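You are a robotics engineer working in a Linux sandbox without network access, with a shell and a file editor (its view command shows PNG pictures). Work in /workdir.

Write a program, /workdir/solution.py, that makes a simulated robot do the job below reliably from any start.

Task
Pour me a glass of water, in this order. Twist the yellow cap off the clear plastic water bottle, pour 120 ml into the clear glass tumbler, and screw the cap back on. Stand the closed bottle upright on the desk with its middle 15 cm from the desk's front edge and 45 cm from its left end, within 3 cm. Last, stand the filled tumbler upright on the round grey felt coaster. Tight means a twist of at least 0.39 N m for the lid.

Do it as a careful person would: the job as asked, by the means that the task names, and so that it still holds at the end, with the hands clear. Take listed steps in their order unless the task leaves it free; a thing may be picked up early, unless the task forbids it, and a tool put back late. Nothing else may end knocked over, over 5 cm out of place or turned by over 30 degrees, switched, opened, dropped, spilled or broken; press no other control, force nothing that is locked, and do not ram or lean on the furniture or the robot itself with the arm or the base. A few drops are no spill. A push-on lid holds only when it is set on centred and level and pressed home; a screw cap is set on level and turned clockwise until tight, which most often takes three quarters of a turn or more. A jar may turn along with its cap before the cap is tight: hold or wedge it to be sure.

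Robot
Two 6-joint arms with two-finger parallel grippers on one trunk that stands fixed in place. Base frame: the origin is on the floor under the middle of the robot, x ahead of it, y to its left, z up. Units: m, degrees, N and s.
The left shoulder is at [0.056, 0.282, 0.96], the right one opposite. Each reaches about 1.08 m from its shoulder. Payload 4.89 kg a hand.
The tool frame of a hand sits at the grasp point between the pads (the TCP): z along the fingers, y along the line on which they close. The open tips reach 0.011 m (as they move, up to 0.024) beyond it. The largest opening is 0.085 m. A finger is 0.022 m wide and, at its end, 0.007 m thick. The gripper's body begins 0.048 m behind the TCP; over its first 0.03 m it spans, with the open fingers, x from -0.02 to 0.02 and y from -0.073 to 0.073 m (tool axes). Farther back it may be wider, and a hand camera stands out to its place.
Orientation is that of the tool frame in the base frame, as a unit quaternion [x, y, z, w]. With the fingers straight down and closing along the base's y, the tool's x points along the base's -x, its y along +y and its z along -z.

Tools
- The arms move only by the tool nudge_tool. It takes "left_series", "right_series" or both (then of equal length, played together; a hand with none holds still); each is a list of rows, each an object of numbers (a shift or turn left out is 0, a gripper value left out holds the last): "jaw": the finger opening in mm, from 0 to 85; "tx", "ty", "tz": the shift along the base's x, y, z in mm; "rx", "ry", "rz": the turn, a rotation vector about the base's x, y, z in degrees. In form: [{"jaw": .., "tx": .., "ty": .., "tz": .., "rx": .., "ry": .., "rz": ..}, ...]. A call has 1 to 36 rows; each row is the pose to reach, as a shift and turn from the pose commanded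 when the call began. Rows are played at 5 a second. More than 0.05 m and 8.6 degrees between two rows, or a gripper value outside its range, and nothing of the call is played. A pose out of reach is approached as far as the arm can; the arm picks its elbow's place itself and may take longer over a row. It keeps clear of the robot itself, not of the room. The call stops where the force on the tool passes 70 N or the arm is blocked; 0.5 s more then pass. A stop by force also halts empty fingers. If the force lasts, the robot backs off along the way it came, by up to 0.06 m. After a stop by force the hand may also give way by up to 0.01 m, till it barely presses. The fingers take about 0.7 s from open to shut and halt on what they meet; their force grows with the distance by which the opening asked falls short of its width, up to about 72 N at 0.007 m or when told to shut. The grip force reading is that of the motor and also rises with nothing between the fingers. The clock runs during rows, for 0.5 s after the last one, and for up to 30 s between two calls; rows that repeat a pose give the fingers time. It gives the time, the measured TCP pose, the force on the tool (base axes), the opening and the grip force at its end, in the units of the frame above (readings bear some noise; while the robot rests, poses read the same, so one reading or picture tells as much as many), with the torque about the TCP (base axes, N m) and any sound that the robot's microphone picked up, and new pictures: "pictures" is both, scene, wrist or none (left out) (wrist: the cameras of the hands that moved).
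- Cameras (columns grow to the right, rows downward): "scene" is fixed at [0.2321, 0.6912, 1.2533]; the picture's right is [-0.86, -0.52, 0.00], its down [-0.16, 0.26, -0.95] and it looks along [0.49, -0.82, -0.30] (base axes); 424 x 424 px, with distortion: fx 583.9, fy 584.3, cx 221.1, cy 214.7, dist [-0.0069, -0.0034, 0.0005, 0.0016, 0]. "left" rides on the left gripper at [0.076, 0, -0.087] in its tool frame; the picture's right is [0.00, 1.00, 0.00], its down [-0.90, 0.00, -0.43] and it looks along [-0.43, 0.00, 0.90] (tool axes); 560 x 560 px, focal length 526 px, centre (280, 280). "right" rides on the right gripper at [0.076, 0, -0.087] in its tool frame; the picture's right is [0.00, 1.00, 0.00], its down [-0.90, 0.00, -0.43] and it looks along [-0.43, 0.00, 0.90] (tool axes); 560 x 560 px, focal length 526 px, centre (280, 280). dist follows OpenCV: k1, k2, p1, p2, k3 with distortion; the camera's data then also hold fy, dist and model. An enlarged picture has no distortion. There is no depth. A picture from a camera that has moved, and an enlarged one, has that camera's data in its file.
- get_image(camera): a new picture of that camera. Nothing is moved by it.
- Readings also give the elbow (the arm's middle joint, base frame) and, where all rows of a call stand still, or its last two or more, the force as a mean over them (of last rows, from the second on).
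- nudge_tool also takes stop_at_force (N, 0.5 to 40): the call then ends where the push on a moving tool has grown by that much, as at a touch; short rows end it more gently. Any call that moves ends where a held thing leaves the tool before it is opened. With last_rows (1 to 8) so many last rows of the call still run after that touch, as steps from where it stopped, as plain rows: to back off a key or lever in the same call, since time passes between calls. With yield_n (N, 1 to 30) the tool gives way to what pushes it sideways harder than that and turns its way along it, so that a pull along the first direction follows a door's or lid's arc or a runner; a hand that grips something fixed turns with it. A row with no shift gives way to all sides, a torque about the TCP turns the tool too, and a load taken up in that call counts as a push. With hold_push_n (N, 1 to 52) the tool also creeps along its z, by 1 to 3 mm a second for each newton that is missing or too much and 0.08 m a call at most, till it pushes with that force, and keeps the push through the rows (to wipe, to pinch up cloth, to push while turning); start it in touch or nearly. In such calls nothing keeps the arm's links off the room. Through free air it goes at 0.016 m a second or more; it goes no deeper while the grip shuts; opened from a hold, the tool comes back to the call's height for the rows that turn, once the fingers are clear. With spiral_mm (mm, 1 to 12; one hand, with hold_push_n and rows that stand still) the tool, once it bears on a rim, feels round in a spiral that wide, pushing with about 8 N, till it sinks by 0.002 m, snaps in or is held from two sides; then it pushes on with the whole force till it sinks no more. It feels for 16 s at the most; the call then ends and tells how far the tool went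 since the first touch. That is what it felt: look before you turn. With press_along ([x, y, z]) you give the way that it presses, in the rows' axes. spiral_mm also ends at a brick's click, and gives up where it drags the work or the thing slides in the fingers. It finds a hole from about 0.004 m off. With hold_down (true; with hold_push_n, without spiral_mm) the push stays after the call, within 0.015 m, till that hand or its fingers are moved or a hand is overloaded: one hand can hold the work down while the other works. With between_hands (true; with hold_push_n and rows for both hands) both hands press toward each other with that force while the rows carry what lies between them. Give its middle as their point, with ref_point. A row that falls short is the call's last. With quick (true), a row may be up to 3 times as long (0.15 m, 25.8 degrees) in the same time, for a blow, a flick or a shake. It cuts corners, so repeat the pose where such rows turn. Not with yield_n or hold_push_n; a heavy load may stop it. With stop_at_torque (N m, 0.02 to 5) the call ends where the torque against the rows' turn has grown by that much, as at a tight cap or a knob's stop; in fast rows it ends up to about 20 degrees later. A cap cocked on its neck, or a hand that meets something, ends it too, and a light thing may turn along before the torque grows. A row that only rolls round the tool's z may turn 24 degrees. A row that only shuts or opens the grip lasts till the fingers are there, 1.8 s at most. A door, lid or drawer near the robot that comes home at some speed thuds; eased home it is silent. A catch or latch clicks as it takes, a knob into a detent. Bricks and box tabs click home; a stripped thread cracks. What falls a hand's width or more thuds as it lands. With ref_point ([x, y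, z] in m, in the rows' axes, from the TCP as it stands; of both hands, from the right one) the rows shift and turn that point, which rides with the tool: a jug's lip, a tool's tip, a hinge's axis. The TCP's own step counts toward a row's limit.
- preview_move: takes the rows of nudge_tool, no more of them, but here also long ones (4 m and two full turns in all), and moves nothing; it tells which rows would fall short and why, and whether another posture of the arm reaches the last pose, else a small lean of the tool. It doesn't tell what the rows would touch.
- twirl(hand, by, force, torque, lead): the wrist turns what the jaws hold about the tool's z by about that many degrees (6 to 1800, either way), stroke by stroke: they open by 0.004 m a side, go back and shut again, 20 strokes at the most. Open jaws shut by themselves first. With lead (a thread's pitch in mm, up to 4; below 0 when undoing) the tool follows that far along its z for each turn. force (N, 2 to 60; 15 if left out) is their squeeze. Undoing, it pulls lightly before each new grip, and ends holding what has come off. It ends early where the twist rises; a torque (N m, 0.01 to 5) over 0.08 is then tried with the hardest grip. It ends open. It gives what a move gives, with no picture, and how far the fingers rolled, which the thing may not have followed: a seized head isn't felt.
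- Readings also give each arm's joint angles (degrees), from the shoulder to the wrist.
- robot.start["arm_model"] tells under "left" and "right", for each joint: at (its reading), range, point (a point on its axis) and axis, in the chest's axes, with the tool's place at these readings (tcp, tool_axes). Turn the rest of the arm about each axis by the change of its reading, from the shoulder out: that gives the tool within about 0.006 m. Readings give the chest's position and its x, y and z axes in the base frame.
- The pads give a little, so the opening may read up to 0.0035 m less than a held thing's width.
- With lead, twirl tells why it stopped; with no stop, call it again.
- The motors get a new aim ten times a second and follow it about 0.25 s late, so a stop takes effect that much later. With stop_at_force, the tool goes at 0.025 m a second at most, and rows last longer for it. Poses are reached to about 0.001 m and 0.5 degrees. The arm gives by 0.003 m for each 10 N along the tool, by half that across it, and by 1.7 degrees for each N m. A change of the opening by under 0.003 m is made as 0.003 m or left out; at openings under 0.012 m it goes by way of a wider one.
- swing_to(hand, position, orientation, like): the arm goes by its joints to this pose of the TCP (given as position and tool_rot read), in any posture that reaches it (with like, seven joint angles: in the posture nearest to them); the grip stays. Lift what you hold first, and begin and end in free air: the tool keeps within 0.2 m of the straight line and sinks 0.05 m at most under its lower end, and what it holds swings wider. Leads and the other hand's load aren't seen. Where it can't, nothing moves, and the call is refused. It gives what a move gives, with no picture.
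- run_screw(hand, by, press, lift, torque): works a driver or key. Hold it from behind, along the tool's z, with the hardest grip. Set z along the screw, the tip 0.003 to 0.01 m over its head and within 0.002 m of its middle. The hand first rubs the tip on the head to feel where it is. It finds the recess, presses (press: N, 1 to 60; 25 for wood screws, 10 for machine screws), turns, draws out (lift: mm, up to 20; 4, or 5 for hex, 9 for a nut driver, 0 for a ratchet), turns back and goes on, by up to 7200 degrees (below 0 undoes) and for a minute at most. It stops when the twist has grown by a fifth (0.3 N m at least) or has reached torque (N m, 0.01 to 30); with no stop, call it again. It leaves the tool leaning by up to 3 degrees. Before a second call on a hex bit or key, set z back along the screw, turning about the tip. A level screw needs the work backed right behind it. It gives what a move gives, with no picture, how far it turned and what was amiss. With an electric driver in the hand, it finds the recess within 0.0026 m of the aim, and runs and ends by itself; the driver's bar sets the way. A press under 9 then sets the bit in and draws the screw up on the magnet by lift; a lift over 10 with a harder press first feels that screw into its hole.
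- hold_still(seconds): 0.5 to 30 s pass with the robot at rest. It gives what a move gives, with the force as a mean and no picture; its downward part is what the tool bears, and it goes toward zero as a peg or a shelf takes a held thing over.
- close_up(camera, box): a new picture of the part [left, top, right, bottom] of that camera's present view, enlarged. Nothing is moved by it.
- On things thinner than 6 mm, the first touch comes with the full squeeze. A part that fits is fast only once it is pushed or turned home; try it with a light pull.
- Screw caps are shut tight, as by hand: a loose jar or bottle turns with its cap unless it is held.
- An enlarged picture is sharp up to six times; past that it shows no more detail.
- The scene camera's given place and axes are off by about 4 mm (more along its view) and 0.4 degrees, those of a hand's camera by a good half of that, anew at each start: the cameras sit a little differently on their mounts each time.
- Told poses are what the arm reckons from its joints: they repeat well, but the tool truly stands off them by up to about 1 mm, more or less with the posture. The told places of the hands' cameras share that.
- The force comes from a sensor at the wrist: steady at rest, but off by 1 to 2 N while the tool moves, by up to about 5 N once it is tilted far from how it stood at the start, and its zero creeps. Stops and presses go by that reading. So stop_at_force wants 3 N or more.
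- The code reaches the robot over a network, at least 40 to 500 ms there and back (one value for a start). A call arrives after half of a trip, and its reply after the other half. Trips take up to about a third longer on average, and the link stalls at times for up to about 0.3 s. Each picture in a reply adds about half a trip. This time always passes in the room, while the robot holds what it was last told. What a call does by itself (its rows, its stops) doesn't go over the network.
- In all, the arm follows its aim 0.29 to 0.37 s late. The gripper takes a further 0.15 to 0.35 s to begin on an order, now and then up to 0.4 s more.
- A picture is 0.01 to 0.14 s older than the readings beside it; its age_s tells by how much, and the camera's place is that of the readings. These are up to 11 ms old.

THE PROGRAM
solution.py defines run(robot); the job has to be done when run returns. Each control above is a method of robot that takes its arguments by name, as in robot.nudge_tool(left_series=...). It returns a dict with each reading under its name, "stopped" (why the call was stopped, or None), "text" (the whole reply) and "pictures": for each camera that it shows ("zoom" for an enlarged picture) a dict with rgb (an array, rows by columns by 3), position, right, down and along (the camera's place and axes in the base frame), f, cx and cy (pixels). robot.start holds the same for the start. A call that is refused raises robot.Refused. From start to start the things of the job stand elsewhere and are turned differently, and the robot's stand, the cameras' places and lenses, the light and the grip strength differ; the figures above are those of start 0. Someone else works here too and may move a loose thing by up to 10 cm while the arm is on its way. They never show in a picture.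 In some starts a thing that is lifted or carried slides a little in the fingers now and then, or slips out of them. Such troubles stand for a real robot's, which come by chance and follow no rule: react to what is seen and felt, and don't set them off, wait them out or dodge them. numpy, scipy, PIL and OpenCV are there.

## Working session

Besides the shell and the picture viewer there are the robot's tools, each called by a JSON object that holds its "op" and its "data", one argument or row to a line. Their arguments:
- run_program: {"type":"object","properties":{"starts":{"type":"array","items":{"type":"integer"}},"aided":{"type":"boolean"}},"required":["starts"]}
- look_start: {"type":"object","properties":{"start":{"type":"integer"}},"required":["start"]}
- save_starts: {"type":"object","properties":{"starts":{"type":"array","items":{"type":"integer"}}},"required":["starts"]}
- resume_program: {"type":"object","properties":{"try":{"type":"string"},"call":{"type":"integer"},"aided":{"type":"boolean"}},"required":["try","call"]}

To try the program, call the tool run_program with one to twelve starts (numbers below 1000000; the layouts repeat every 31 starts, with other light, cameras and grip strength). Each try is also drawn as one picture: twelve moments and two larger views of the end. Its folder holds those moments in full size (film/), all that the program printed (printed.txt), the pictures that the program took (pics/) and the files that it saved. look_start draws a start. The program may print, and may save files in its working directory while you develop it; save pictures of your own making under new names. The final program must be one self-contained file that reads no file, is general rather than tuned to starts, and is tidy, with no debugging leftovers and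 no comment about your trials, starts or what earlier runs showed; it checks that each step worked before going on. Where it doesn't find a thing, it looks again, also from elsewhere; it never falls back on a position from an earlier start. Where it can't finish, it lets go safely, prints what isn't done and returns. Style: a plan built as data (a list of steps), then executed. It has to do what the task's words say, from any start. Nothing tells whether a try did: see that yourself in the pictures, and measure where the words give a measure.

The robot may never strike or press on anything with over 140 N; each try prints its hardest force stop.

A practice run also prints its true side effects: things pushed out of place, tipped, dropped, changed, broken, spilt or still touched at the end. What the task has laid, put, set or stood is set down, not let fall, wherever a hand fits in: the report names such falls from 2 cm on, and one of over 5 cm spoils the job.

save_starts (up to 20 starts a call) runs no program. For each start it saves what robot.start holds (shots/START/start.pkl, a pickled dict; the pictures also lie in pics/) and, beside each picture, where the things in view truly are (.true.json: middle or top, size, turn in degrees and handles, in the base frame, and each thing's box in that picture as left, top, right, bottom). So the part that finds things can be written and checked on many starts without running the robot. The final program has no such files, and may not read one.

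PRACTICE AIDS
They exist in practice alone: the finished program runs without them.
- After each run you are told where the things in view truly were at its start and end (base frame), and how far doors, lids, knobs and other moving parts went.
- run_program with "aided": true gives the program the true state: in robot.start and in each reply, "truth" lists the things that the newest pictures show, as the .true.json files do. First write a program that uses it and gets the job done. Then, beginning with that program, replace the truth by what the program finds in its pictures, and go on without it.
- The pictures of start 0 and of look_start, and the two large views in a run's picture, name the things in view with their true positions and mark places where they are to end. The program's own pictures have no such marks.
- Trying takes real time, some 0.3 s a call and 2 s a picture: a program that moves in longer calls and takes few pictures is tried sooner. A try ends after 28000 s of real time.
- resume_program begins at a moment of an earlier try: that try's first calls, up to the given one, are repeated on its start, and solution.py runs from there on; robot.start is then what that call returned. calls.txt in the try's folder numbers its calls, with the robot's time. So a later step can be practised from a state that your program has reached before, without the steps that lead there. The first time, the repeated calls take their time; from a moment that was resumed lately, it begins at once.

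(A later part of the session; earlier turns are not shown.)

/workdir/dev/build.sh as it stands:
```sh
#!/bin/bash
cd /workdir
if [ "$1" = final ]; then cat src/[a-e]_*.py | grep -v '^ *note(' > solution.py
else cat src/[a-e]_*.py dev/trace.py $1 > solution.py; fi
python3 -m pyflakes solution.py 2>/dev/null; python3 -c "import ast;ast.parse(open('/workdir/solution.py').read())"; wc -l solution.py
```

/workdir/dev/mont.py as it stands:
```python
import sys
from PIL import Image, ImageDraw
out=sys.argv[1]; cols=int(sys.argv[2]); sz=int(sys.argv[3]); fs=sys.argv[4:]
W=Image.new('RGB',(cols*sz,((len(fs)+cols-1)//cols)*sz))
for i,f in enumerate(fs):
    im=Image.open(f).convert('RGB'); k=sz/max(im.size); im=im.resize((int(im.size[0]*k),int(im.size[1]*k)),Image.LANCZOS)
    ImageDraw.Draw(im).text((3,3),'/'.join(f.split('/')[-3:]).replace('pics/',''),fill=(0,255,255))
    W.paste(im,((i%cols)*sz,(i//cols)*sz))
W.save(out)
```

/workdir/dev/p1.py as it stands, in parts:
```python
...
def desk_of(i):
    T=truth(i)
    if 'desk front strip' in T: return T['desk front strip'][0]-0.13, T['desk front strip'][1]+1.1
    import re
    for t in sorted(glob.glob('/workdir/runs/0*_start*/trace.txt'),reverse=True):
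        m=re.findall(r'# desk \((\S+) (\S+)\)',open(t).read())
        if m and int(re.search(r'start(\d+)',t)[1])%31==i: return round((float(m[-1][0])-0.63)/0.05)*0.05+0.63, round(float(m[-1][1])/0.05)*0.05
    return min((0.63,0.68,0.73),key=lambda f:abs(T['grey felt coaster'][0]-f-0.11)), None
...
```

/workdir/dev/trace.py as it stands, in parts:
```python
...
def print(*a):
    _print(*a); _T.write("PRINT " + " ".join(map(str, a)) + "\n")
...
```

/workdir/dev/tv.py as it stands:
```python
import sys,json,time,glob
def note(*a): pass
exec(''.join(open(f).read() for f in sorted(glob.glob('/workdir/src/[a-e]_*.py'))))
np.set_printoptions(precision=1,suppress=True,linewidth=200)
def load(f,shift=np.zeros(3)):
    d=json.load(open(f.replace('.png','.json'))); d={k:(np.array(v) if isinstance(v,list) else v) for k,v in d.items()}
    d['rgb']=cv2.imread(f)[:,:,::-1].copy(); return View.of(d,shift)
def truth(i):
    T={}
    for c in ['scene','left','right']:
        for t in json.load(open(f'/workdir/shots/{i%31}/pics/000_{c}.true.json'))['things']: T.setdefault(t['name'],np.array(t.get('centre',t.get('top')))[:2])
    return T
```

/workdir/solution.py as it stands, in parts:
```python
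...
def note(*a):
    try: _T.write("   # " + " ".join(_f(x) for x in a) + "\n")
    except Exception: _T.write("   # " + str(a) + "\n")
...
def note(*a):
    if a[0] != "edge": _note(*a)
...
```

View /workdir/runs/033_start4/film.png

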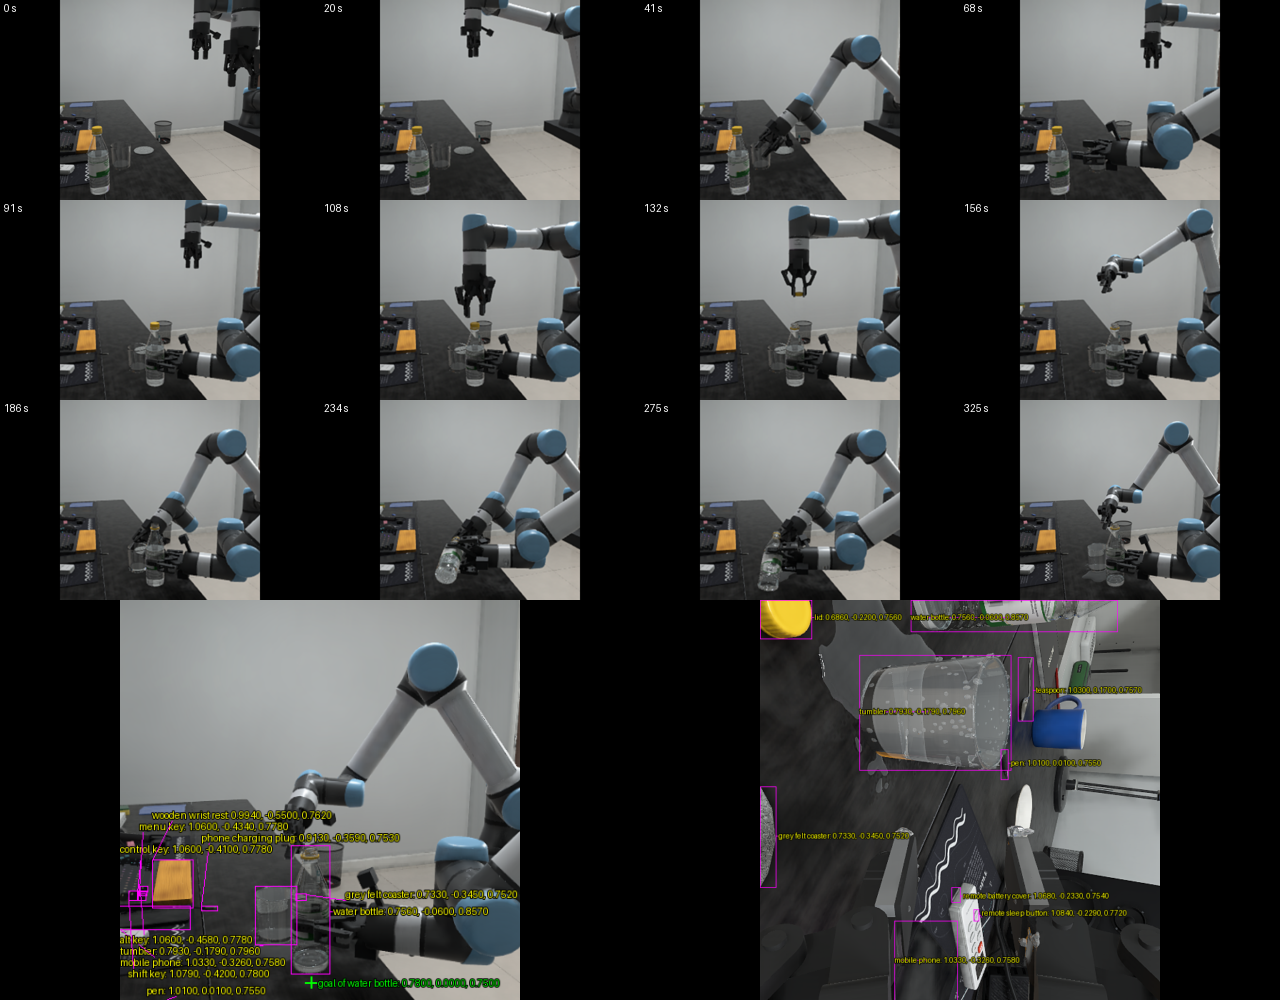

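```bash
cd /workdir; ls runs/033_start4/pics/*zoom.png; sed -n 100,130p runs/033_start4/trace.txt | cut -c1-200;  tail -32 runs/033_start4/trace.txt | cut -c1-200; cd dev; python3 mont.py /tmp/m.png 2 600 $(ls ../runs/033_start4/pics/*zoom.png | sed -n '1p;3p')
```

```text
runs/033_start4/pics/098_zoom.png
runs/033_start4/pics/195_zoom.png
runs/033_start4/pics/196_zoom.png
runs/033_start4/pics/197_zoom.png
74 t=None [300] get_i {'camera': 'right'}
   # glass (0.7915 -0.1790 0.7500) 0.5034
   # found tumbler (0.7915 -0.1790)
75 t=None [302] get_i {'camera': 'right'}
76 t=None [304] close {'camera': 'right', 'box': [124, 0, 514, 389]}
   # foot (0.7909 -0.1795 0.7509)
77 t=161.4 [310] nudge  r n=6  p=[0.7283, -0.3412, 1.0606] j6=9.7 w=0.0308 F=[-0.6, -1.6, -1.1] M=[0.19, -0.12, -0.08]
78 t=165.7 [321] nudge  r n=17  p=[0.6103, -0.3351, 1.1068] j6=5.5 w=0.0308 F=[0.1, -0.7, -0.4] M=[0.08, -0.02, 0.03]
79 t=169.9 [333] nudge  r n=17  p=[0.5004, -0.3304, 1.1498] j6=-6.1 w=0.0308 F=[0.3, 0.2, -0.3] M=[-0.04, 0.0, -0.02]
80 t=171.8 [337] nudge  r n=2 85.0 p=[0.5004, -0.3305, 1.1498] j6=-6.1 w=0.085 F=[0.3, -0.2, -0.2] M=[0.02, 0.0, -0.01]
81 t=174.0 [343] nudge  r n=7  p=[0.6739, -0.2335, 1.06] j6=-21.6 w=0.085 F=[0.3, -0.2, 0.5] M=[-0.02, 0.02, 0.03]
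82 t=None [346] get_i {'camera': 'right'}
   # glass (0.7900 -0.1790 0.7500) 0.4934
   # found tumbler (0.7900 -0.1790)
83 t=176.4 [352] nudge  r n=6  p=[0.6991, -0.2214, 0.9004] j6=-19.7 w=0.085 F=[0.1, -1.2, 0.6] M=[0.11, 0.02, 0.1]
84 t=None [354] get_i {'camera': 'right'}
   # glass (0.7905 -0.1790 0.7500) 0.5081
   # found tumbler (0.7905 -0.1790)
85 t=178.4 [359] nudge  r n=4  p=[0.7226, -0.2105, 0.8196] j6=-17.6 w=0.085 F=[-0.3, -1.4, 0.2] M=[0.09, -0.03, 0.14]
86 t=None [361] get_i {'camera': 'right'}
   # glass (0.7905 -0.1805 0.7495) 0.4103
   # found tumbler (0.7905 -0.1805)
87 t=182.7 [372] nudge {'stop_at_force': 6.0} r n=15  p=[0.7906, -0.1805, 0.8161] j6=-15.4 w=0.085 F=[-0.5, -1.4, 0.1] M=[0.1, -0.07, 0.1]
88 t=185.2 [378] nudge  r n=2 69.7 p=[0.7903, -0.1805, 0.8163] j6=-15.2 w=0.0772 F=[-0.5, -1.8, 0.3] M=[0.12, -0.05, 0.11]
89 t=186.4 [381] nudge  r n=2  p=[0.7904, -0.1806, 0.8218] j6=-15.0 w=0.0772 F=[0.0, -2.3, 0.0] M=[0.13, -0.02, 0.14]
90 t=187.9 [385] nudge  l n=3  p=[0.7558, -0.0607, 0.8591] j6=0.0 w=0.0628 F=[1.7, 1.2, -3.9] M=[0.03, 0.05, -0.26]
91 t=190.1 [391] nudge  l n=7  p=[0.8345, -0.0601, 0.8597] j6=0.0 w=0.0628 F=[1.9, 0.6, -2.8] M=[0.08, 0.19, -0.15]
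   # load 3.8000
92 t=191.4 [394] nudge  l n=2  p=[0.8343, -0.0619, 0.8654] j6=-0.1 w=0.0628 F=[2.1, 0.6, -3.2] M=[0.08, 0.15, -0.16]
93 t=195.4 [403] nudge  l n=16  p=[0.8327, -0.0639, 0.8525] j6=-59.9 w=0.0628 F=[2.3, 0.7, -3.1] M=[-0.03, 0.2, -0.18]
94 t=199.1 [412] hold_ {'seconds': 3} L[2.31, 0.48, -2.99] R[-0.28, -1.43, 1.11]
143 t=286.3 [900] hold_ {'seconds': 3} L[2.16, 0.5, 0.05] R[-0.2, -1.6, -0.05]
   # rw 286.3000 60.0000 0.0500
144 t=290.3 [909] nudge  l n=16  p=[0.834, -0.062, 0.8707] j6=-0.1 w=0.0628 F=[2.4, 0.7, 0.0] M=[0.07, 0.13, -0.19]
145 t=292.6 [915] nudge  l n=7  p=[0.7555, -0.0591, 0.8706] j6=-0.2 w=0.0628 F=[2.3, 0.6, -0.1] M=[0.06, 0.1, -0.24]
   # load 1.1000
PRINT The bottle has slid in the fingers; gripping it anew.
146 t=294.9 [919] nudge {'stop_at_force': 3.0} l n=15  p=[0.7556, -0.0597, 0.8547] j6=0.3 w=0.0628 F=[1.9, 1.2, -0.2] M=[0.06, 0.12, -0.27] STOP stopped in row 8 (left hand): the force on the tool cha
147 t=296.1 [922] nudge {'stop_at_force': 3.0} l n=9  p=[0.7556, -0.0598, 0.8546] j6=0.3 w=0.0628 F=[2.2, 1.1, 0.0] M=[0.08, 0.13, -0.28] STOP stopped in row 3 (left hand): the force on the tool chang
   # set down 0.0146
148 t=298.0 [925] nudge  l n=2 85.0 p=[0.7556, -0.0598, 0.8542] j6=0.3 w=0.085 F=[2.0, 1.1, 1.0] M=[0.09, 0.14, -0.27]
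149 t=299.7 [928] nudge {'stop_at_force': 6.0} l n=4  p=[0.756, -0.0599, 0.8399] j6=-0.3 w=0.085 F=[2.2, 0.8, 1.1] M=[0.09, 0.15, -0.25]
150 t=302.2 [932] nudge  l n=2 55.7 p=[0.7559, -0.0599, 0.84] j6=-0.3 w=0.0628 F=[2.0, 0.9, 1.1] M=[0.1, 0.13, -0.25]
151 t=303.4 [935] nudge {'stop_at_force': 3.0} r n=4  p=[0.7907, -0.1807, 0.8216] j6=-14.8 w=0.0772 F=[0.7, -0.6, 0.4] M=[0.3, -0.07, 0.09] STOP stopped in row 3 (right hand): the force on the tool ch
152 t=305.1 [941] nudge  r n=2 85.0 p=[0.7906, -0.1806, 0.8216] j6=-15.1 w=0.085 F=[0.0, -1.5, -0.5] M=[0.13, -0.08, 0.12]
153 t=308.1 [948] nudge  r n=11  p=[0.6724, -0.2357, 1.0605] j6=-21.7 w=0.085 F=[-0.3, -0.7, -0.3] M=[0.08, -0.07, 0.0]
154 t=310.4 [954] nudge  r n=7  p=[0.5002, -0.3303, 1.1495] j6=-6.3 w=0.085 F=[0.1, 0.3, -0.4] M=[-0.03, -0.02, -0.02]
155 t=312.2 [958] nudge  r n=2 31.2 p=[0.5003, -0.3302, 1.1495] j6=-6.2 w=0.0316 F=[0.3, 0.2, 0.4] M=[-0.01, 0.01, -0.01]
156 t=316.5 [966] nudge  r n=17  p=[0.6176, -0.336, 1.1034] j6=6.0 w=0.0316 F=[0.2, -1.4, -0.1] M=[0.13, 0.0, 0.1]
157 t=320.7 [974] nudge  r n=17  p=[0.7292, -0.3405, 1.0602] j6=10.2 w=0.0316 F=[-1.0, -1.5, -0.8] M=[0.12, -0.14, -0.1]
158 t=322.8 [979] nudge  r n=6  p=[0.7287, -0.3413, 0.8902] j6=8.8 w=0.0316 F=[-0.4, -1.4, -0.3] M=[0.06, -0.06, -0.06]
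159 t=None [981] get_i {'camera': 'right'}
   # glass (0.7915 -0.1805 0.7515) 0.4715
   # found tumbler (0.7915 -0.1805)
160 t=None [983] get_i {'camera': 'right'}
161 t=None [985] close {'camera': 'right', 'box': [126, 0, 516, 390]}
   # foot (0.7909 -0.1811 0.7516)
162 t=None [988] close {'camera': 'right', 'box': [126, 0, 516, 390]}
   # level 0.0420
163 t=None [990] close {'camera': 'right', 'box': [126, 0, 516, 390]}
   # level 0.0354
PRINT gauge 0.0 0.0
PRINT Done.
```

View /tmp/m.png

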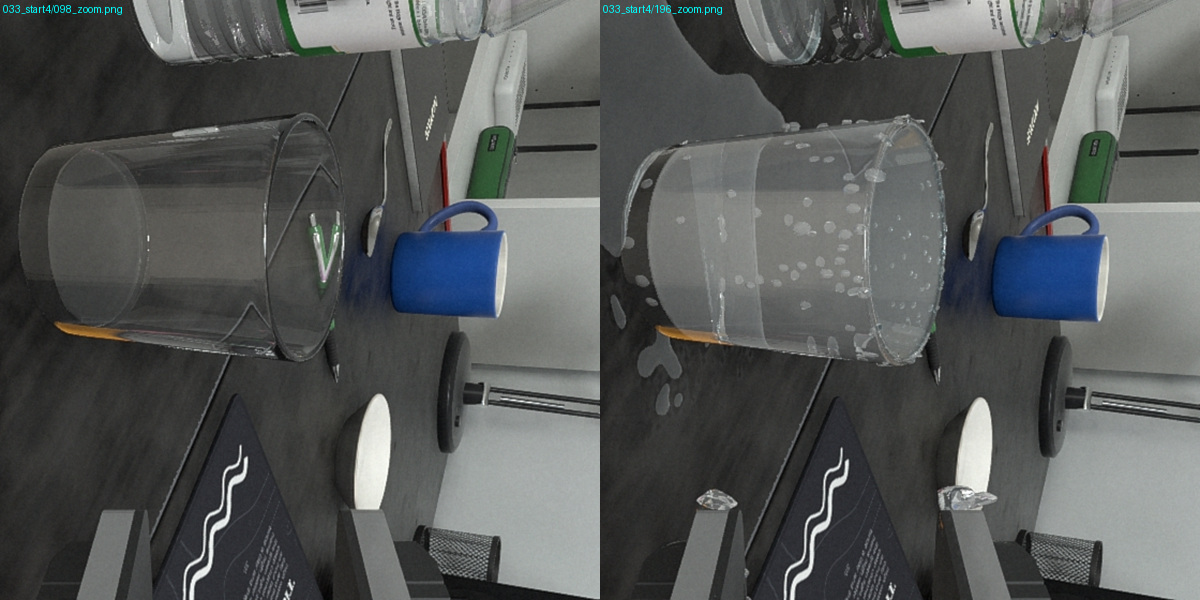

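```bash
cd /workdir; for r in 017 018 019 024 028; do echo -n "$r: "; cat runs/${r}_*/printed.txt | grep -o "holds [0-9]*" | cut -d' ' -f2 | sort -n | tr '\n' ' '; echo; done; for d in runs/01[78]_*; do [ -f $d/trace.txt ] && echo "$(basename $d) $(grep -E "# calm" $d/trace.txt | awk '{printf "%.0f ",$3}')"; done
```

```text
017: 116 116 117 117 117 118 118 120 122 124 124 132 
018: 116 117 117 119 120 120 120 122 124 124 124 124 
019: 116 116 116 117 118 119 119 121 122 122 123 
024: 117 117 117 117 118 118 118 119 120 122 123 
028: 115 115 116 116 119 120 120 121 121 121 123 123 
017_start100 111 124 
017_start101 116 
017_start102 112 117 
017_start103 117 
017_start104 110 117 
017_start105 120 
017_start106 124 
017_start107 118 
017_start108 111 132 
017_start109 116 
017_start110 122 
017_start111 118 
018_start112 119 
018_start113 111 124 
018_start114 11 114 120 
018_start115 111 120 
018_start116 120 
018_start117 114 116 
018_start118 109 124 
018_start119 124 
018_start120 117 
018_start121 112 124 
018_start122 108 122 
018_start131 117 
```

```bash
cd /workdir; dev/build.sh final; awk 'length>120' solution.py | wc -l; grep -c "note(" solution.py; cp solution.py /tmp/final_v9.py; rm -rf /tmp/src_v9; cp -r src /tmp/src_v9; diff /tmp/final_v8.py solution.py; cd dev; (python3 mock.py $(seq 0 15) > /tmp/mk1 2>&1 &  python3 mock.py $(seq 16 30) > /tmp/mk2 2>&1; wait); cat /tmp/mk1 /tmp/mk2 | grep -c Done; cat /tmp/mk1 /tmp/mk2 | grep -v -E "Done|holds|vol"
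```

```text
1417 solution.py
0
0
1017a1018,1025
>     def close_in(self, grip, pose):
>         """Bring the open hand nearer to a thing; by feel where it could meet it."""
>         arm = self.arms[grip.hand]
>         if pose[2] - DESK_Z > VESSELS[grip.thing][1] + 0.04:
>             arm.move(pose)
>         elif arm.feel(pose, 6.0, 0.005):
>             raise Failed(f"the hand met something on its way to the {grip.thing}")
> 
1030c1038
<             arm.move(pose)
---
>             self.close_in(grip, pose)
1036c1044
<             arm.move(before)
---
>             self.close_in(grip, before)
1038,1039c1046
<         if arm.feel(raised(pose, self.desk.ground(places[grip.thing])), 6.0, 0.005):
<             raise Failed(f"the hand met something on its way to the {grip.thing}")
---
>         self.close_in(grip, raised(pose, self.desk.ground(places[grip.thing])))
31
```

{"op": "run_program", "data": {
  "starts": [512,513,514,515,516,517,518,519,520,521,522,523]
}}

```text
start 512: the program ran to its end; ended at 320 s after 225 calls; force stops 0; side effects: none; picture: runs/034_start512/film.png
truly, at the start (base frame, m): water bottle middle [0.84, 0.21, 0.856], turned 162.0 degrees; tumbler middle [0.899, -0.168, 0.796], turned -168.0 degrees; desk front strip top [0.76, -0.65, 0.75], turned -90.0 degrees; grey felt coaster middle [0.683, -0.201, 0.752], turned -85.0 degrees; lid middle [0.84, 0.21, 0.96], turned 162.0 degrees
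truly, at the end (base frame, m): water bottle middle [0.789, -0.005, 0.856], turned 135.0 degrees; tumbler middle [0.681, -0.199, 0.801], turned -160.0 degrees; desk front strip top [0.76, -0.65, 0.75], turned -90.0 degrees; grey felt coaster middle [0.682, -0.201, 0.752], turned -85.0 degrees
truly, parts that move: remote timer button slides from 0 (shut) to 2 (open) mm: -0 at the start, -0 to -0 on the way, -0 at the end; remote sleep button slides from 0 (shut) to 2 (open) mm: -0 at the start, -0 to -0 on the way, -0 at the end; remote swing button slides from 0 (shut) to 2 (open) mm: -0 at the start, -0 to -0 on the way, -0 at the end; remote fan button slides from 0 (shut) to 2 (open) mm: -0 at the start, -0 to -0 on the way, -0 at the end; remote battery cover slides from 0 (shut) to 50 (open) mm: 0 at the start, 0 to 0 on the way, 0 at the end; remote minus button slides from 0 (shut) to 2 (open) mm: -0 at the start, -0 to -0 on the way, -0 at the end; remote plus button slides from 0 (shut) to 2 (open) mm: -0 at the start, -0 to -0 on the way, -0 at the end; remote mode button slides from 0 (shut) to 2 (open) mm: -0 at the start, -0 to -0 on the way, -0 at the end
The bottle has slid in the fingers; gripping it anew.
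The tumbler holds 117 ml.
The tumbler has slid in the fingers; gripping it anew.
Done.

start 513: the program ran to its end; ended at 404 s after 246 calls; force stops 0; side effects: none; picture: runs/034_start513/film.png
truly, at the start (base frame, m): water bottle middle [0.729, 0.085, 0.856], turned 36.0 degrees; tumbler middle [0.888, 0.164, 0.796], turned 89.0 degrees; desk front strip top [0.81, -0.6, 0.75], turned -90.0 degrees; grey felt coaster middle [0.742, -0.207, 0.752], turned -82.0 degrees; lid middle [0.729, 0.085, 0.96], turned 36.0 degrees
truly, at the end (base frame, m): water bottle middle [0.829, 0.05, 0.856], turned 37.0 degrees; tumbler middle [0.74, -0.206, 0.801], turned 52.0 degrees; desk front strip top [0.81, -0.6, 0.75], turned -90.0 degrees; grey felt coaster middle [0.742, -0.207, 0.752], turned -82.0 degrees
truly, parts that move: remote battery cover slides from 0 (shut) to 50 (open) mm: 0 at the start, 0 to 0 on the way, 0 at the end; control key slides from 0 (shut) to 4 (open) mm: -0 at the start, -0 to -0 on the way, -0 at the end; menu key slides from 0 (shut) to 4 (open) mm: -0 at the start, -0 to -0 on the way, -0 at the end; shift key slides from 0 (shut) to 4 (open) mm: -0 at the start, -0 to -0 on the way, -0 at the end; alt key slides from 0 (shut) to 4 (open) mm: -0 at the start, -0 to -0 on the way, -0 at the end; caps lock key slides from 0 (shut) to 4 (open) mm: -0 at the start, -0 to -0 on the way, -0 at the end; z key slides from 0 (shut) to 4 (open) mm: -0 at the start, -0 to -0 on the way, -0 at the end; remote sleep button slides from 0 (shut) to 2 (open) mm: -0 at the start, -0 to -0 on the way, -0 at the end
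The tumbler holds 123 ml.
Done.

start 514: the program ran to its end; ended at 436 s after 227 calls; force stops 0; side effects: none; picture: runs/034_start514/film.png
truly, at the start (base frame, m): water bottle middle [0.68, 0.177, 0.856], turned -57.0 degrees; tumbler middle [0.882, -0.221, 0.796], turned 101.0 degrees; grey felt coaster middle [0.667, -0.272, 0.752], turned -87.0 degrees; lid middle [0.68, 0.177, 0.96], turned -57.0 degrees
truly, at the end (base frame, m): water bottle middle [0.783, 0.0, 0.856], turned -69.0 degrees; tumbler middle [0.669, -0.276, 0.801], turned 66.0 degrees; grey felt coaster middle [0.667, -0.272, 0.752], turned -87.0 degrees
truly, parts that move: remote timer button slides from 0 (shut) to 2 (open) mm: -0 at the start, -0 to -0 on the way, -0 at the end; remote sleep button slides from 0 (shut) to 2 (open) mm: -0 at the start, -0 to -0 on the way, -0 at the end; control key slides from 0 (shut) to 4 (open) mm: -0 at the start, -0 to -0 on the way, -0 at the end; remote swing button slides from 0 (shut) to 2 (open) mm: -0 at the start, -0 to -0 on the way, -0 at the end; remote battery cover slides from 0 (shut) to 50 (open) mm: 0 at the start, 0 to 0 on the way, 0 at the end; remote fan button slides from 0 (shut) to 2 (open) mm: -0 at the start, -0 to -0 on the way, -0 at the end; remote minus button slides from 0 (shut) to 2 (open) mm: -0 at the start, -0 to -0 on the way, -0 at the end; menu key slides from 0 (shut) to 4 (open) mm: -0 at the start, -0 to -0 on the way, -0 at the end
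The tumbler holds 120 ml.
Done.

start 515: the program ran to its end; ended at 304 s after 221 calls; force stops 0; side effects: none; picture: runs/034_start515/film.png
truly, at the start (base frame, m): water bottle middle [0.92, 0.067, 0.856], turned 23.0 degrees; tumbler middle [0.947, -0.065, 0.796], turned -92.0 degrees; desk front strip top [0.81, -0.65, 0.75], turned -90.0 degrees; grey felt coaster middle [0.729, -0.405, 0.752], turned 54.0 degrees
truly, at the end (base frame, m): water bottle middle [0.833, -0.003, 0.856], turned 18.0 degrees; tumbler middle [0.732, -0.406, 0.801], turned -109.0 degrees; desk front strip top [0.81, -0.65, 0.75], turned -90.0 degrees; grey felt coaster middle [0.729, -0.405, 0.752], turned 54.0 degrees
truly, parts that move: remote sleep button slides from 0 (shut) to 2 (open) mm: -0 at the start, -0 to -0 on the way, -0 at the end; remote timer button slides from 0 (shut) to 2 (open) mm: -0 at the start, -0 to -0 on the way, -0 at the end; remote battery cover slides from 0 (shut) to 50 (open) mm: 0 at the start, 0 to 0 on the way, 0 at the end; remote fan button slides from 0 (shut) to 2 (open) mm: -0 at the start, -0 to -0 on the way, -0 at the end; remote swing button slides from 0 (shut) to 2 (open) mm: -0 at the start, -0 to -0 on the way, -0 at the end; remote plus button slides from 0 (shut) to 2 (open) mm: -0 at the start, -0 to -0 on the way, -0 at the end; remote minus button slides from 0 (shut) to 2 (open) mm: -0 at the start, -0 to -0 on the way, -0 at the end; control key slides from 0 (shut) to 4 (open) mm: -0 at the start, -0 to -0 on the way, -0 at the end
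The tumbler holds 117 ml.
The bottle has slid in the fingers; gripping it anew.
Done.

start 516: the program ran to its end; ended at 310 s after 214 calls; force stops 0; side effects: none; picture: runs/034_start516/film.png
truly, at the start (base frame, m): water bottle middle [0.798, 0.168, 0.856], turned 90.0 degrees; tumbler middle [0.856, -0.093, 0.796], turned 13.0 degrees; grey felt coaster middle [0.896, -0.218, 0.752], turned 92.0 degrees; lid middle [0.798, 0.168, 0.96], turned 90.0 degrees
truly, at the end (base frame, m): water bottle middle [0.833, 0.003, 0.856], turned 80.0 degrees; tumbler middle [0.897, -0.218, 0.801], turned 4.0 degrees; desk front strip top [0.81, -0.65, 0.75], turned -90.0 degrees; grey felt coaster middle [0.896, -0.218, 0.752], turned 92.0 degrees
truly, parts that move: remote battery cover slides from 0 (shut) to 50 (open) mm: 0 at the start, 0 to 0 on the way, 0 at the end; remote timer button slides from 0 (shut) to 2 (open) mm: -0 at the start, -0 to -0 on the way, -0 at the end; remote swing button slides from 0 (shut) to 2 (open) mm: -0 at the start, -0 to -0 on the way, -0 at the end; remote minus button slides from 0 (shut) to 2 (open) mm: -0 at the start, -0 to -0 on the way, -0 at the end; remote sleep button slides from 0 (shut) to 2 (open) mm: -0 at the start, -0 to -0 on the way, -0 at the end; remote fan button slides from 0 (shut) to 2 (open) mm: -0 at the start, -0 to -0 on the way, -0 at the end; remote plus button slides from 0 (shut) to 2 (open) mm: -0 at the start, -0 to -0 on the way, -0 at the end; control key slides from 0 (shut) to 4 (open) mm: -0 at the start, -0 to -0 on the way, -0 at the end
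The tumbler holds 117 ml.
Done.

start 517: the program ran to its end; ended at 340 s after 240 calls; force stops 0; side effects: none; picture: runs/034_start517/film.png
truly, at the start (base frame, m): water bottle middle [0.805, 0.132, 0.856], turned 55.0 degrees; tumbler middle [0.945, -0.163, 0.796], turned -110.0 degrees; grey felt coaster middle [0.786, -0.195, 0.752], turned -132.0 degrees; lid middle [0.805, 0.132, 0.96], turned 55.0 degrees
truly, at the end (base frame, m): water bottle middle [0.831, 0.049, 0.856], turned 50.0 degrees; tumbler middle [0.785, -0.195, 0.801], turned -109.0 degrees; grey felt coaster middle [0.786, -0.195, 0.752], turned -132.0 degrees
truly, parts that move: remote timer button slides from 0 (shut) to 2 (open) mm: -0 at the start, -0 to -0 on the way, -0 at the end; remote sleep button slides from 0 (shut) to 2 (open) mm: -0 at the start, -0 to -0 on the way, -0 at the end; control key slides from 0 (shut) to 4 (open) mm: -0 at the start, -0 to -0 on the way, -0 at the end; remote swing button slides from 0 (shut) to 2 (open) mm: -0 at the start, -0 to -0 on the way, -0 at the end; remote fan button slides from 0 (shut) to 2 (open) mm: -0 at the start, -0 to -0 on the way, -0 at the end; menu key slides from 0 (shut) to 4 (open) mm: -0 at the start, -0 to -0 on the way, -0 at the end; remote battery cover slides from 0 (shut) to 50 (open) mm: 0 at the start, 0 to 0 on the way, 0 at the end; remote minus button slides from 0 (shut) to 2 (open) mm: -0 at the start, -0 to -0 on the way, -0 at the end
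The tumbler holds 119 ml.
Done.

start 518: the program ran to its end; ended at 333 s after 222 calls; force stops 0; side effects: none; picture: runs/034_start518/film.png
truly, at the start (base frame, m): water bottle middle [0.673, 0.186, 0.856], turned 172.0 degrees; tumbler middle [0.88, -0.093, 0.796], turned -56.0 degrees; grey felt coaster middle [0.71, -0.081, 0.752], turned 166.0 degrees; lid middle [0.673, 0.186, 0.96], turned 171.0 degrees
truly, at the end (base frame, m): water bottle middle [0.782, 0.049, 0.856], turned 167.0 degrees; tumbler middle [0.711, -0.081, 0.801], turned -50.0 degrees; desk front strip top [0.76, -0.6, 0.75], turned -90.0 degrees; grey felt coaster middle [0.71, -0.081, 0.752], turned 165.0 degrees; lid middle [0.782, 0.049, 0.96], turned -119.0 degrees
truly, parts that move: remote timer button slides from 0 (shut) to 2 (open) mm: -0 at the start, -0 to -0 on the way, -0 at the end; remote sleep button slides from 0 (shut) to 2 (open) mm: -0 at the start, -0 to -0 on the way, -0 at the end; remote swing button slides from 0 (shut) to 2 (open) mm: -0 at the start, -0 to -0 on the way, -0 at the end; remote battery cover slides from 0 (shut) to 50 (open) mm: 0 at the start, 0 to 0 on the way, 0 at the end; remote fan button slides from 0 (shut) to 2 (open) mm: -0 at the start, -0 to -0 on the way, -0 at the end; remote minus button slides from 0 (shut) to 2 (open) mm: -0 at the start, -0 to -0 on the way, -0 at the end; remote plus button slides from 0 (shut) to 2 (open) mm: -0 at the start, -0 to -0 on the way, -0 at the end; remote power button slides from 0 (shut) to 2 (open) mm: -0 at the start, -0 to -0 on the way, -0 at the end
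The tumbler holds 117 ml.
Done.

start 519: the program ran to its end; ended at 406 s after 217 calls; force stops 0; side effects: none; picture: runs/034_start519/film.png
truly, at the start (base frame, m): water bottle middle [0.835, 0.352, 0.856], turned 170.0 degrees; tumbler middle [0.869, 0.037, 0.796], turned -179.0 degrees; grey felt coaster middle [0.85, -0.149, 0.752], turned 58.0 degrees; lid middle [0.835, 0.352, 0.96], turned 170.0 degrees
truly, at the end (base frame, m): water bottle middle [0.783, 0.1, 0.856], turned 151.0 degrees; tumbler middle [0.85, -0.148, 0.801], turned 173.0 degrees; grey felt coaster middle [0.85, -0.149, 0.752], turned 58.0 degrees; lid middle [0.783, 0.1, 0.96], turned -135.0 degrees
truly, parts that move: remote timer button slides from 0 (shut) to 2 (open) mm: -0 at the start, -0 to -0 on the way, -0 at the end; remote sleep button slides from 0 (shut) to 2 (open) mm: -0 at the start, -0 to -0 on the way, -0 at the end; remote battery cover slides from 0 (shut) to 50 (open) mm: 0 at the start, 0 to 0 on the way, 0 at the end; remote fan button slides from 0 (shut) to 2 (open) mm: -0 at the start, -0 to -0 on the way, -0 at the end; remote swing button slides from 0 (shut) to 2 (open) mm: -0 at the start, -0 to -0 on the way, -0 at the end; remote plus button slides from 0 (shut) to 2 (open) mm: -0 at the start, -0 to -0 on the way, -0 at the end; remote minus button slides from 0 (shut) to 2 (open) mm: -0 at the start, -0 to -0 on the way, -0 at the end; control key slides from 0 (shut) to 4 (open) mm: -0 at the start, -0 to -0 on the way, -0 at the end
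The tumbler holds 115 ml.
Done.

start 520: the program ran to its end; ended at 389 s after 224 calls; force stops 0; side effects: none; picture: runs/034_start520/film.png
truly, at the start (base frame, m): water bottle middle [0.725, 0.148, 0.856], turned 49.0 degrees; tumbler middle [0.946, 0.218, 0.796], turned -77.0 degrees; desk front strip top [0.81, -0.55, 0.75], turned -90.0 degrees; grey felt coaster middle [0.735, -0.217, 0.752], turned 50.0 degrees; lid middle [0.725, 0.148, 0.96], turned 49.0 degrees
truly, at the end (base frame, m): water bottle middle [0.831, 0.101, 0.856], turned 52.0 degrees; tumbler middle [0.735, -0.216, 0.801], turned -96.0 degrees; desk front strip top [0.81, -0.55, 0.75], turned -90.0 degrees; grey felt coaster middle [0.735, -0.217, 0.752], turned 50.0 degrees; lid middle [0.831, 0.101, 0.96], turned 119.0 degrees
truly, parts that move: remote battery cover slides from 0 (shut) to 50 (open) mm: 0 at the start, 0 to 0 on the way, 0 at the end; remote sleep button slides from 0 (shut) to 2 (open) mm: -0 at the start, -0 to -0 on the way, -0 at the end; remote timer button slides from 0 (shut) to 2 (open) mm: -0 at the start, -0 to -0 on the way, -0 at the end; remote fan button slides from 0 (shut) to 2 (open) mm: -0 at the start, -0 to -0 on the way, -0 at the end; remote swing button slides from 0 (shut) to 2 (open) mm: -0 at the start, -0 to -0 on the way, -0 at the end; remote plus button slides from 0 (shut) to 2 (open) mm: -0 at the start, -0 to -0 on the way, -0 at the end; remote minus button slides from 0 (shut) to 2 (open) mm: -0 at the start, -0 to -0 on the way, -0 at the end; remote mode button slides from 0 (shut) to 2 (open) mm: -0 at the start, -0 to -0 on the way, -0 at the end
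The tumbler holds 116 ml.
Done.

start 521: the program ran to its end; ended at 360 s after 234 calls; force stops 0; side effects: none; picture: runs/034_start521/film.png
truly, at the start (base frame, m): water bottle middle [0.839, 0.124, 0.856], turned -88.0 degrees; tumbler middle [0.864, -0.005, 0.796], turned -19.0 degrees; grey felt coaster middle [0.75, -0.259, 0.752], turned -106.0 degrees; lid middle [0.839, 0.124, 0.96], turned -88.0 degrees
truly, at the end (base frame, m): water bottle middle [0.832, 0.1, 0.856], turned -90.0 degrees; tumbler middle [0.755, -0.258, 0.801], turned -34.0 degrees; desk front strip top [0.81, -0.55, 0.75], turned -90.0 degrees; grey felt coaster middle [0.75, -0.259, 0.752], turned -106.0 degrees; lid middle [0.832, 0.1, 0.96], turned -15.0 degrees
truly, parts that move: remote battery cover slides from 0 (shut) to 50 (open) mm: 0 at the start, 0 to 0 on the way, 0 at the end; remote timer button slides from 0 (shut) to 2 (open) mm: -0 at the start, -0 to -0 on the way, -0 at the end; remote sleep button slides from 0 (shut) to 2 (open) mm: -0 at the start, -0 to -0 on the way, -0 at the end; remote swing button slides from 0 (shut) to 2 (open) mm: -0 at the start, -0 to -0 on the way, -0 at the end; remote fan button slides from 0 (shut) to 2 (open) mm: -0 at the start, -0 to -0 on the way, -0 at the end; remote minus button slides from 0 (shut) to 2 (open) mm: -0 at the start, -0 to -0 on the way, -0 at the end; remote plus button slides from 0 (shut) to 2 (open) mm: -0 at the start, -0 to -0 on the way, -0 at the end; remote mode button slides from 0 (shut) to 2 (open) mm: -0 at the start, -0 to -0 on the way, -0 at the end
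The tumbler holds 117 ml.
Done.

start 522: the program ran to its end; ended at 416 s after 248 calls; force stops 0; side effects: none; picture: runs/034_start522/film.png
truly, at the start (base frame, m): water bottle middle [0.924, 0.234, 0.856], turned -156.0 degrees; tumbler middle [0.874, 0.018, 0.796], turned 90.0 degrees; desk front strip top [0.76, -0.6, 0.75], turned -90.0 degrees; grey felt coaster middle [0.756, -0.183, 0.752], turned 4.0 degrees; lid middle [0.924, 0.234, 0.96], turned -156.0 degrees
truly, at the end (base frame, m): water bottle middle [0.784, 0.049, 0.856], turned -162.0 degrees; tumbler middle [0.757, -0.183, 0.801], turned 87.0 degrees; desk front strip top [0.76, -0.6, 0.75], turned -90.0 degrees; grey felt coaster middle [0.756, -0.183, 0.752], turned 4.0 degrees; lid middle [0.784, 0.049, 0.96], turned -90.0 degrees
truly, parts that move: remote battery cover slides from 0 (shut) to 50 (open) mm: 0 at the start, 0 to 0 on the way, 0 at the end; control key slides from 0 (shut) to 4 (open) mm: -0 at the start, -0 to -0 on the way, -0 at the end; remote sleep button slides from 0 (shut) to 2 (open) mm: -0 at the start, -0 to -0 on the way, -0 at the end; remote fan button slides from 0 (shut) to 2 (open) mm: -0 at the start, -0 to -0 on the way, -0 at the end; shift key slides from 0 (shut) to 4 (open) mm: -0 at the start, -0 to -0 on the way, -0 at the end; menu key slides from 0 (shut) to 4 (open) mm: -0 at the start, -0 to -0 on the way, -0 at the end; caps lock key slides from 0 (shut) to 4 (open) mm: -0 at the start, -0 to -0 on the way, -0 at the end; tab key slides from 0 (shut) to 4 (open) mm: -0 at the start, -0 to -0 on the way, -0 at the end
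The tumbler stands elsewhere; planning anew.
The tumbler holds 119 ml.
Done.

start 523: the program ran to its end; ended at 313 s after 233 calls; force stops 0; side effects: none; picture: runs/034_start523/film.png
truly, at the start (base frame, m): water bottle middle [0.915, 0.338, 0.856], turned 27.0 degrees; tumbler middle [0.965, -0.178, 0.796], turned 91.0 degrees; grey felt coaster middle [0.807, -0.3, 0.752], turned 144.0 degrees
truly, at the end (base frame, m): water bottle middle [0.884, 0.049, 0.856], turned 9.0 degrees; tumbler middle [0.811, -0.302, 0.801], turned 85.0 degrees; grey felt coaster middle [0.807, -0.3, 0.752], turned 144.0 degrees
truly, parts that move: remote timer button slides from 0 (shut) to 2 (open) mm: -0 at the start, -0 to -0 on the way, -0 at the end; remote sleep button slides from 0 (shut) to 2 (open) mm: -0 at the start, -0 to -0 on the way, -0 at the end; remote battery cover slides from 0 (shut) to 50 (open) mm: 0 at the start, 0 to 0 on the way, 0 at the end; remote swing button slides from 0 (shut) to 2 (open) mm: -0 at the start, -0 to -0 on the way, -0 at the end; control key slides from 0 (shut) to 4 (open) mm: -0 at the start, -0 to -0 on the way, -0 at the end; remote fan button slides from 0 (shut) to 2 (open) mm: -0 at the start, -0 to -0 on the way, -0 at the end; menu key slides from 0 (shut) to 4 (open) mm: -0 at the start, -0 to -0 on the way, -0 at the end; remote minus button slides from 0 (shut) to 2 (open) mm: -0 at the start, -0 to -0 on the way, -0 at the end
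The tumbler holds 118 ml.
Done.
```

```bash
cd /workdir/dev; cat > t43.py <<'EOF'
import sys,cv2,numpy as np,glob
ims=[]
for d in sorted(glob.glob(f'/workdir/runs/{sys.argv[1]}_*')):
    im=cv2.imread(d+'/film.png'); h,w=im.shape[:2]
    a=im[600:1000,120:520]; a=cv2.resize(a,(380,380)); cv2.putText(a,d[-3:],(5,20),0,0.7,(0,255,255),2); ims.append(a)
while len(ims)%4: ims.append(0*ims[0])
cv2.imwrite('/tmp/m.png',np.vstack([np.hstack(ims[i:i+4]) for i in range(0,len(ims),4)]))
EOF
python3 t43.py 034; python3 mont.py /tmp/m2.png 4 380 $(for d in ../runs/034_*; do ls $d/pics/*zoom.png | tail -1; done); python3 -c "
import p1
for i in range(512,524): print(i, p1.desk_of(i%31))"
```

```text
512 (np.float64(0.63), np.float64(0.45000000000000007))
513 (0.68, 0.5)
514 (0.63, 0.45)
515 (0.68, 0.45)
516 (0.68, 0.45)
517 (0.68, 0.5)
518 (0.63, 0.5)
519 (0.63, 0.55)
520 (0.68, 0.55)
521 (0.68, 0.55)
522 (np.float64(0.63), np.float64(0.5000000000000001))
523 (0.73, 0.5)
```

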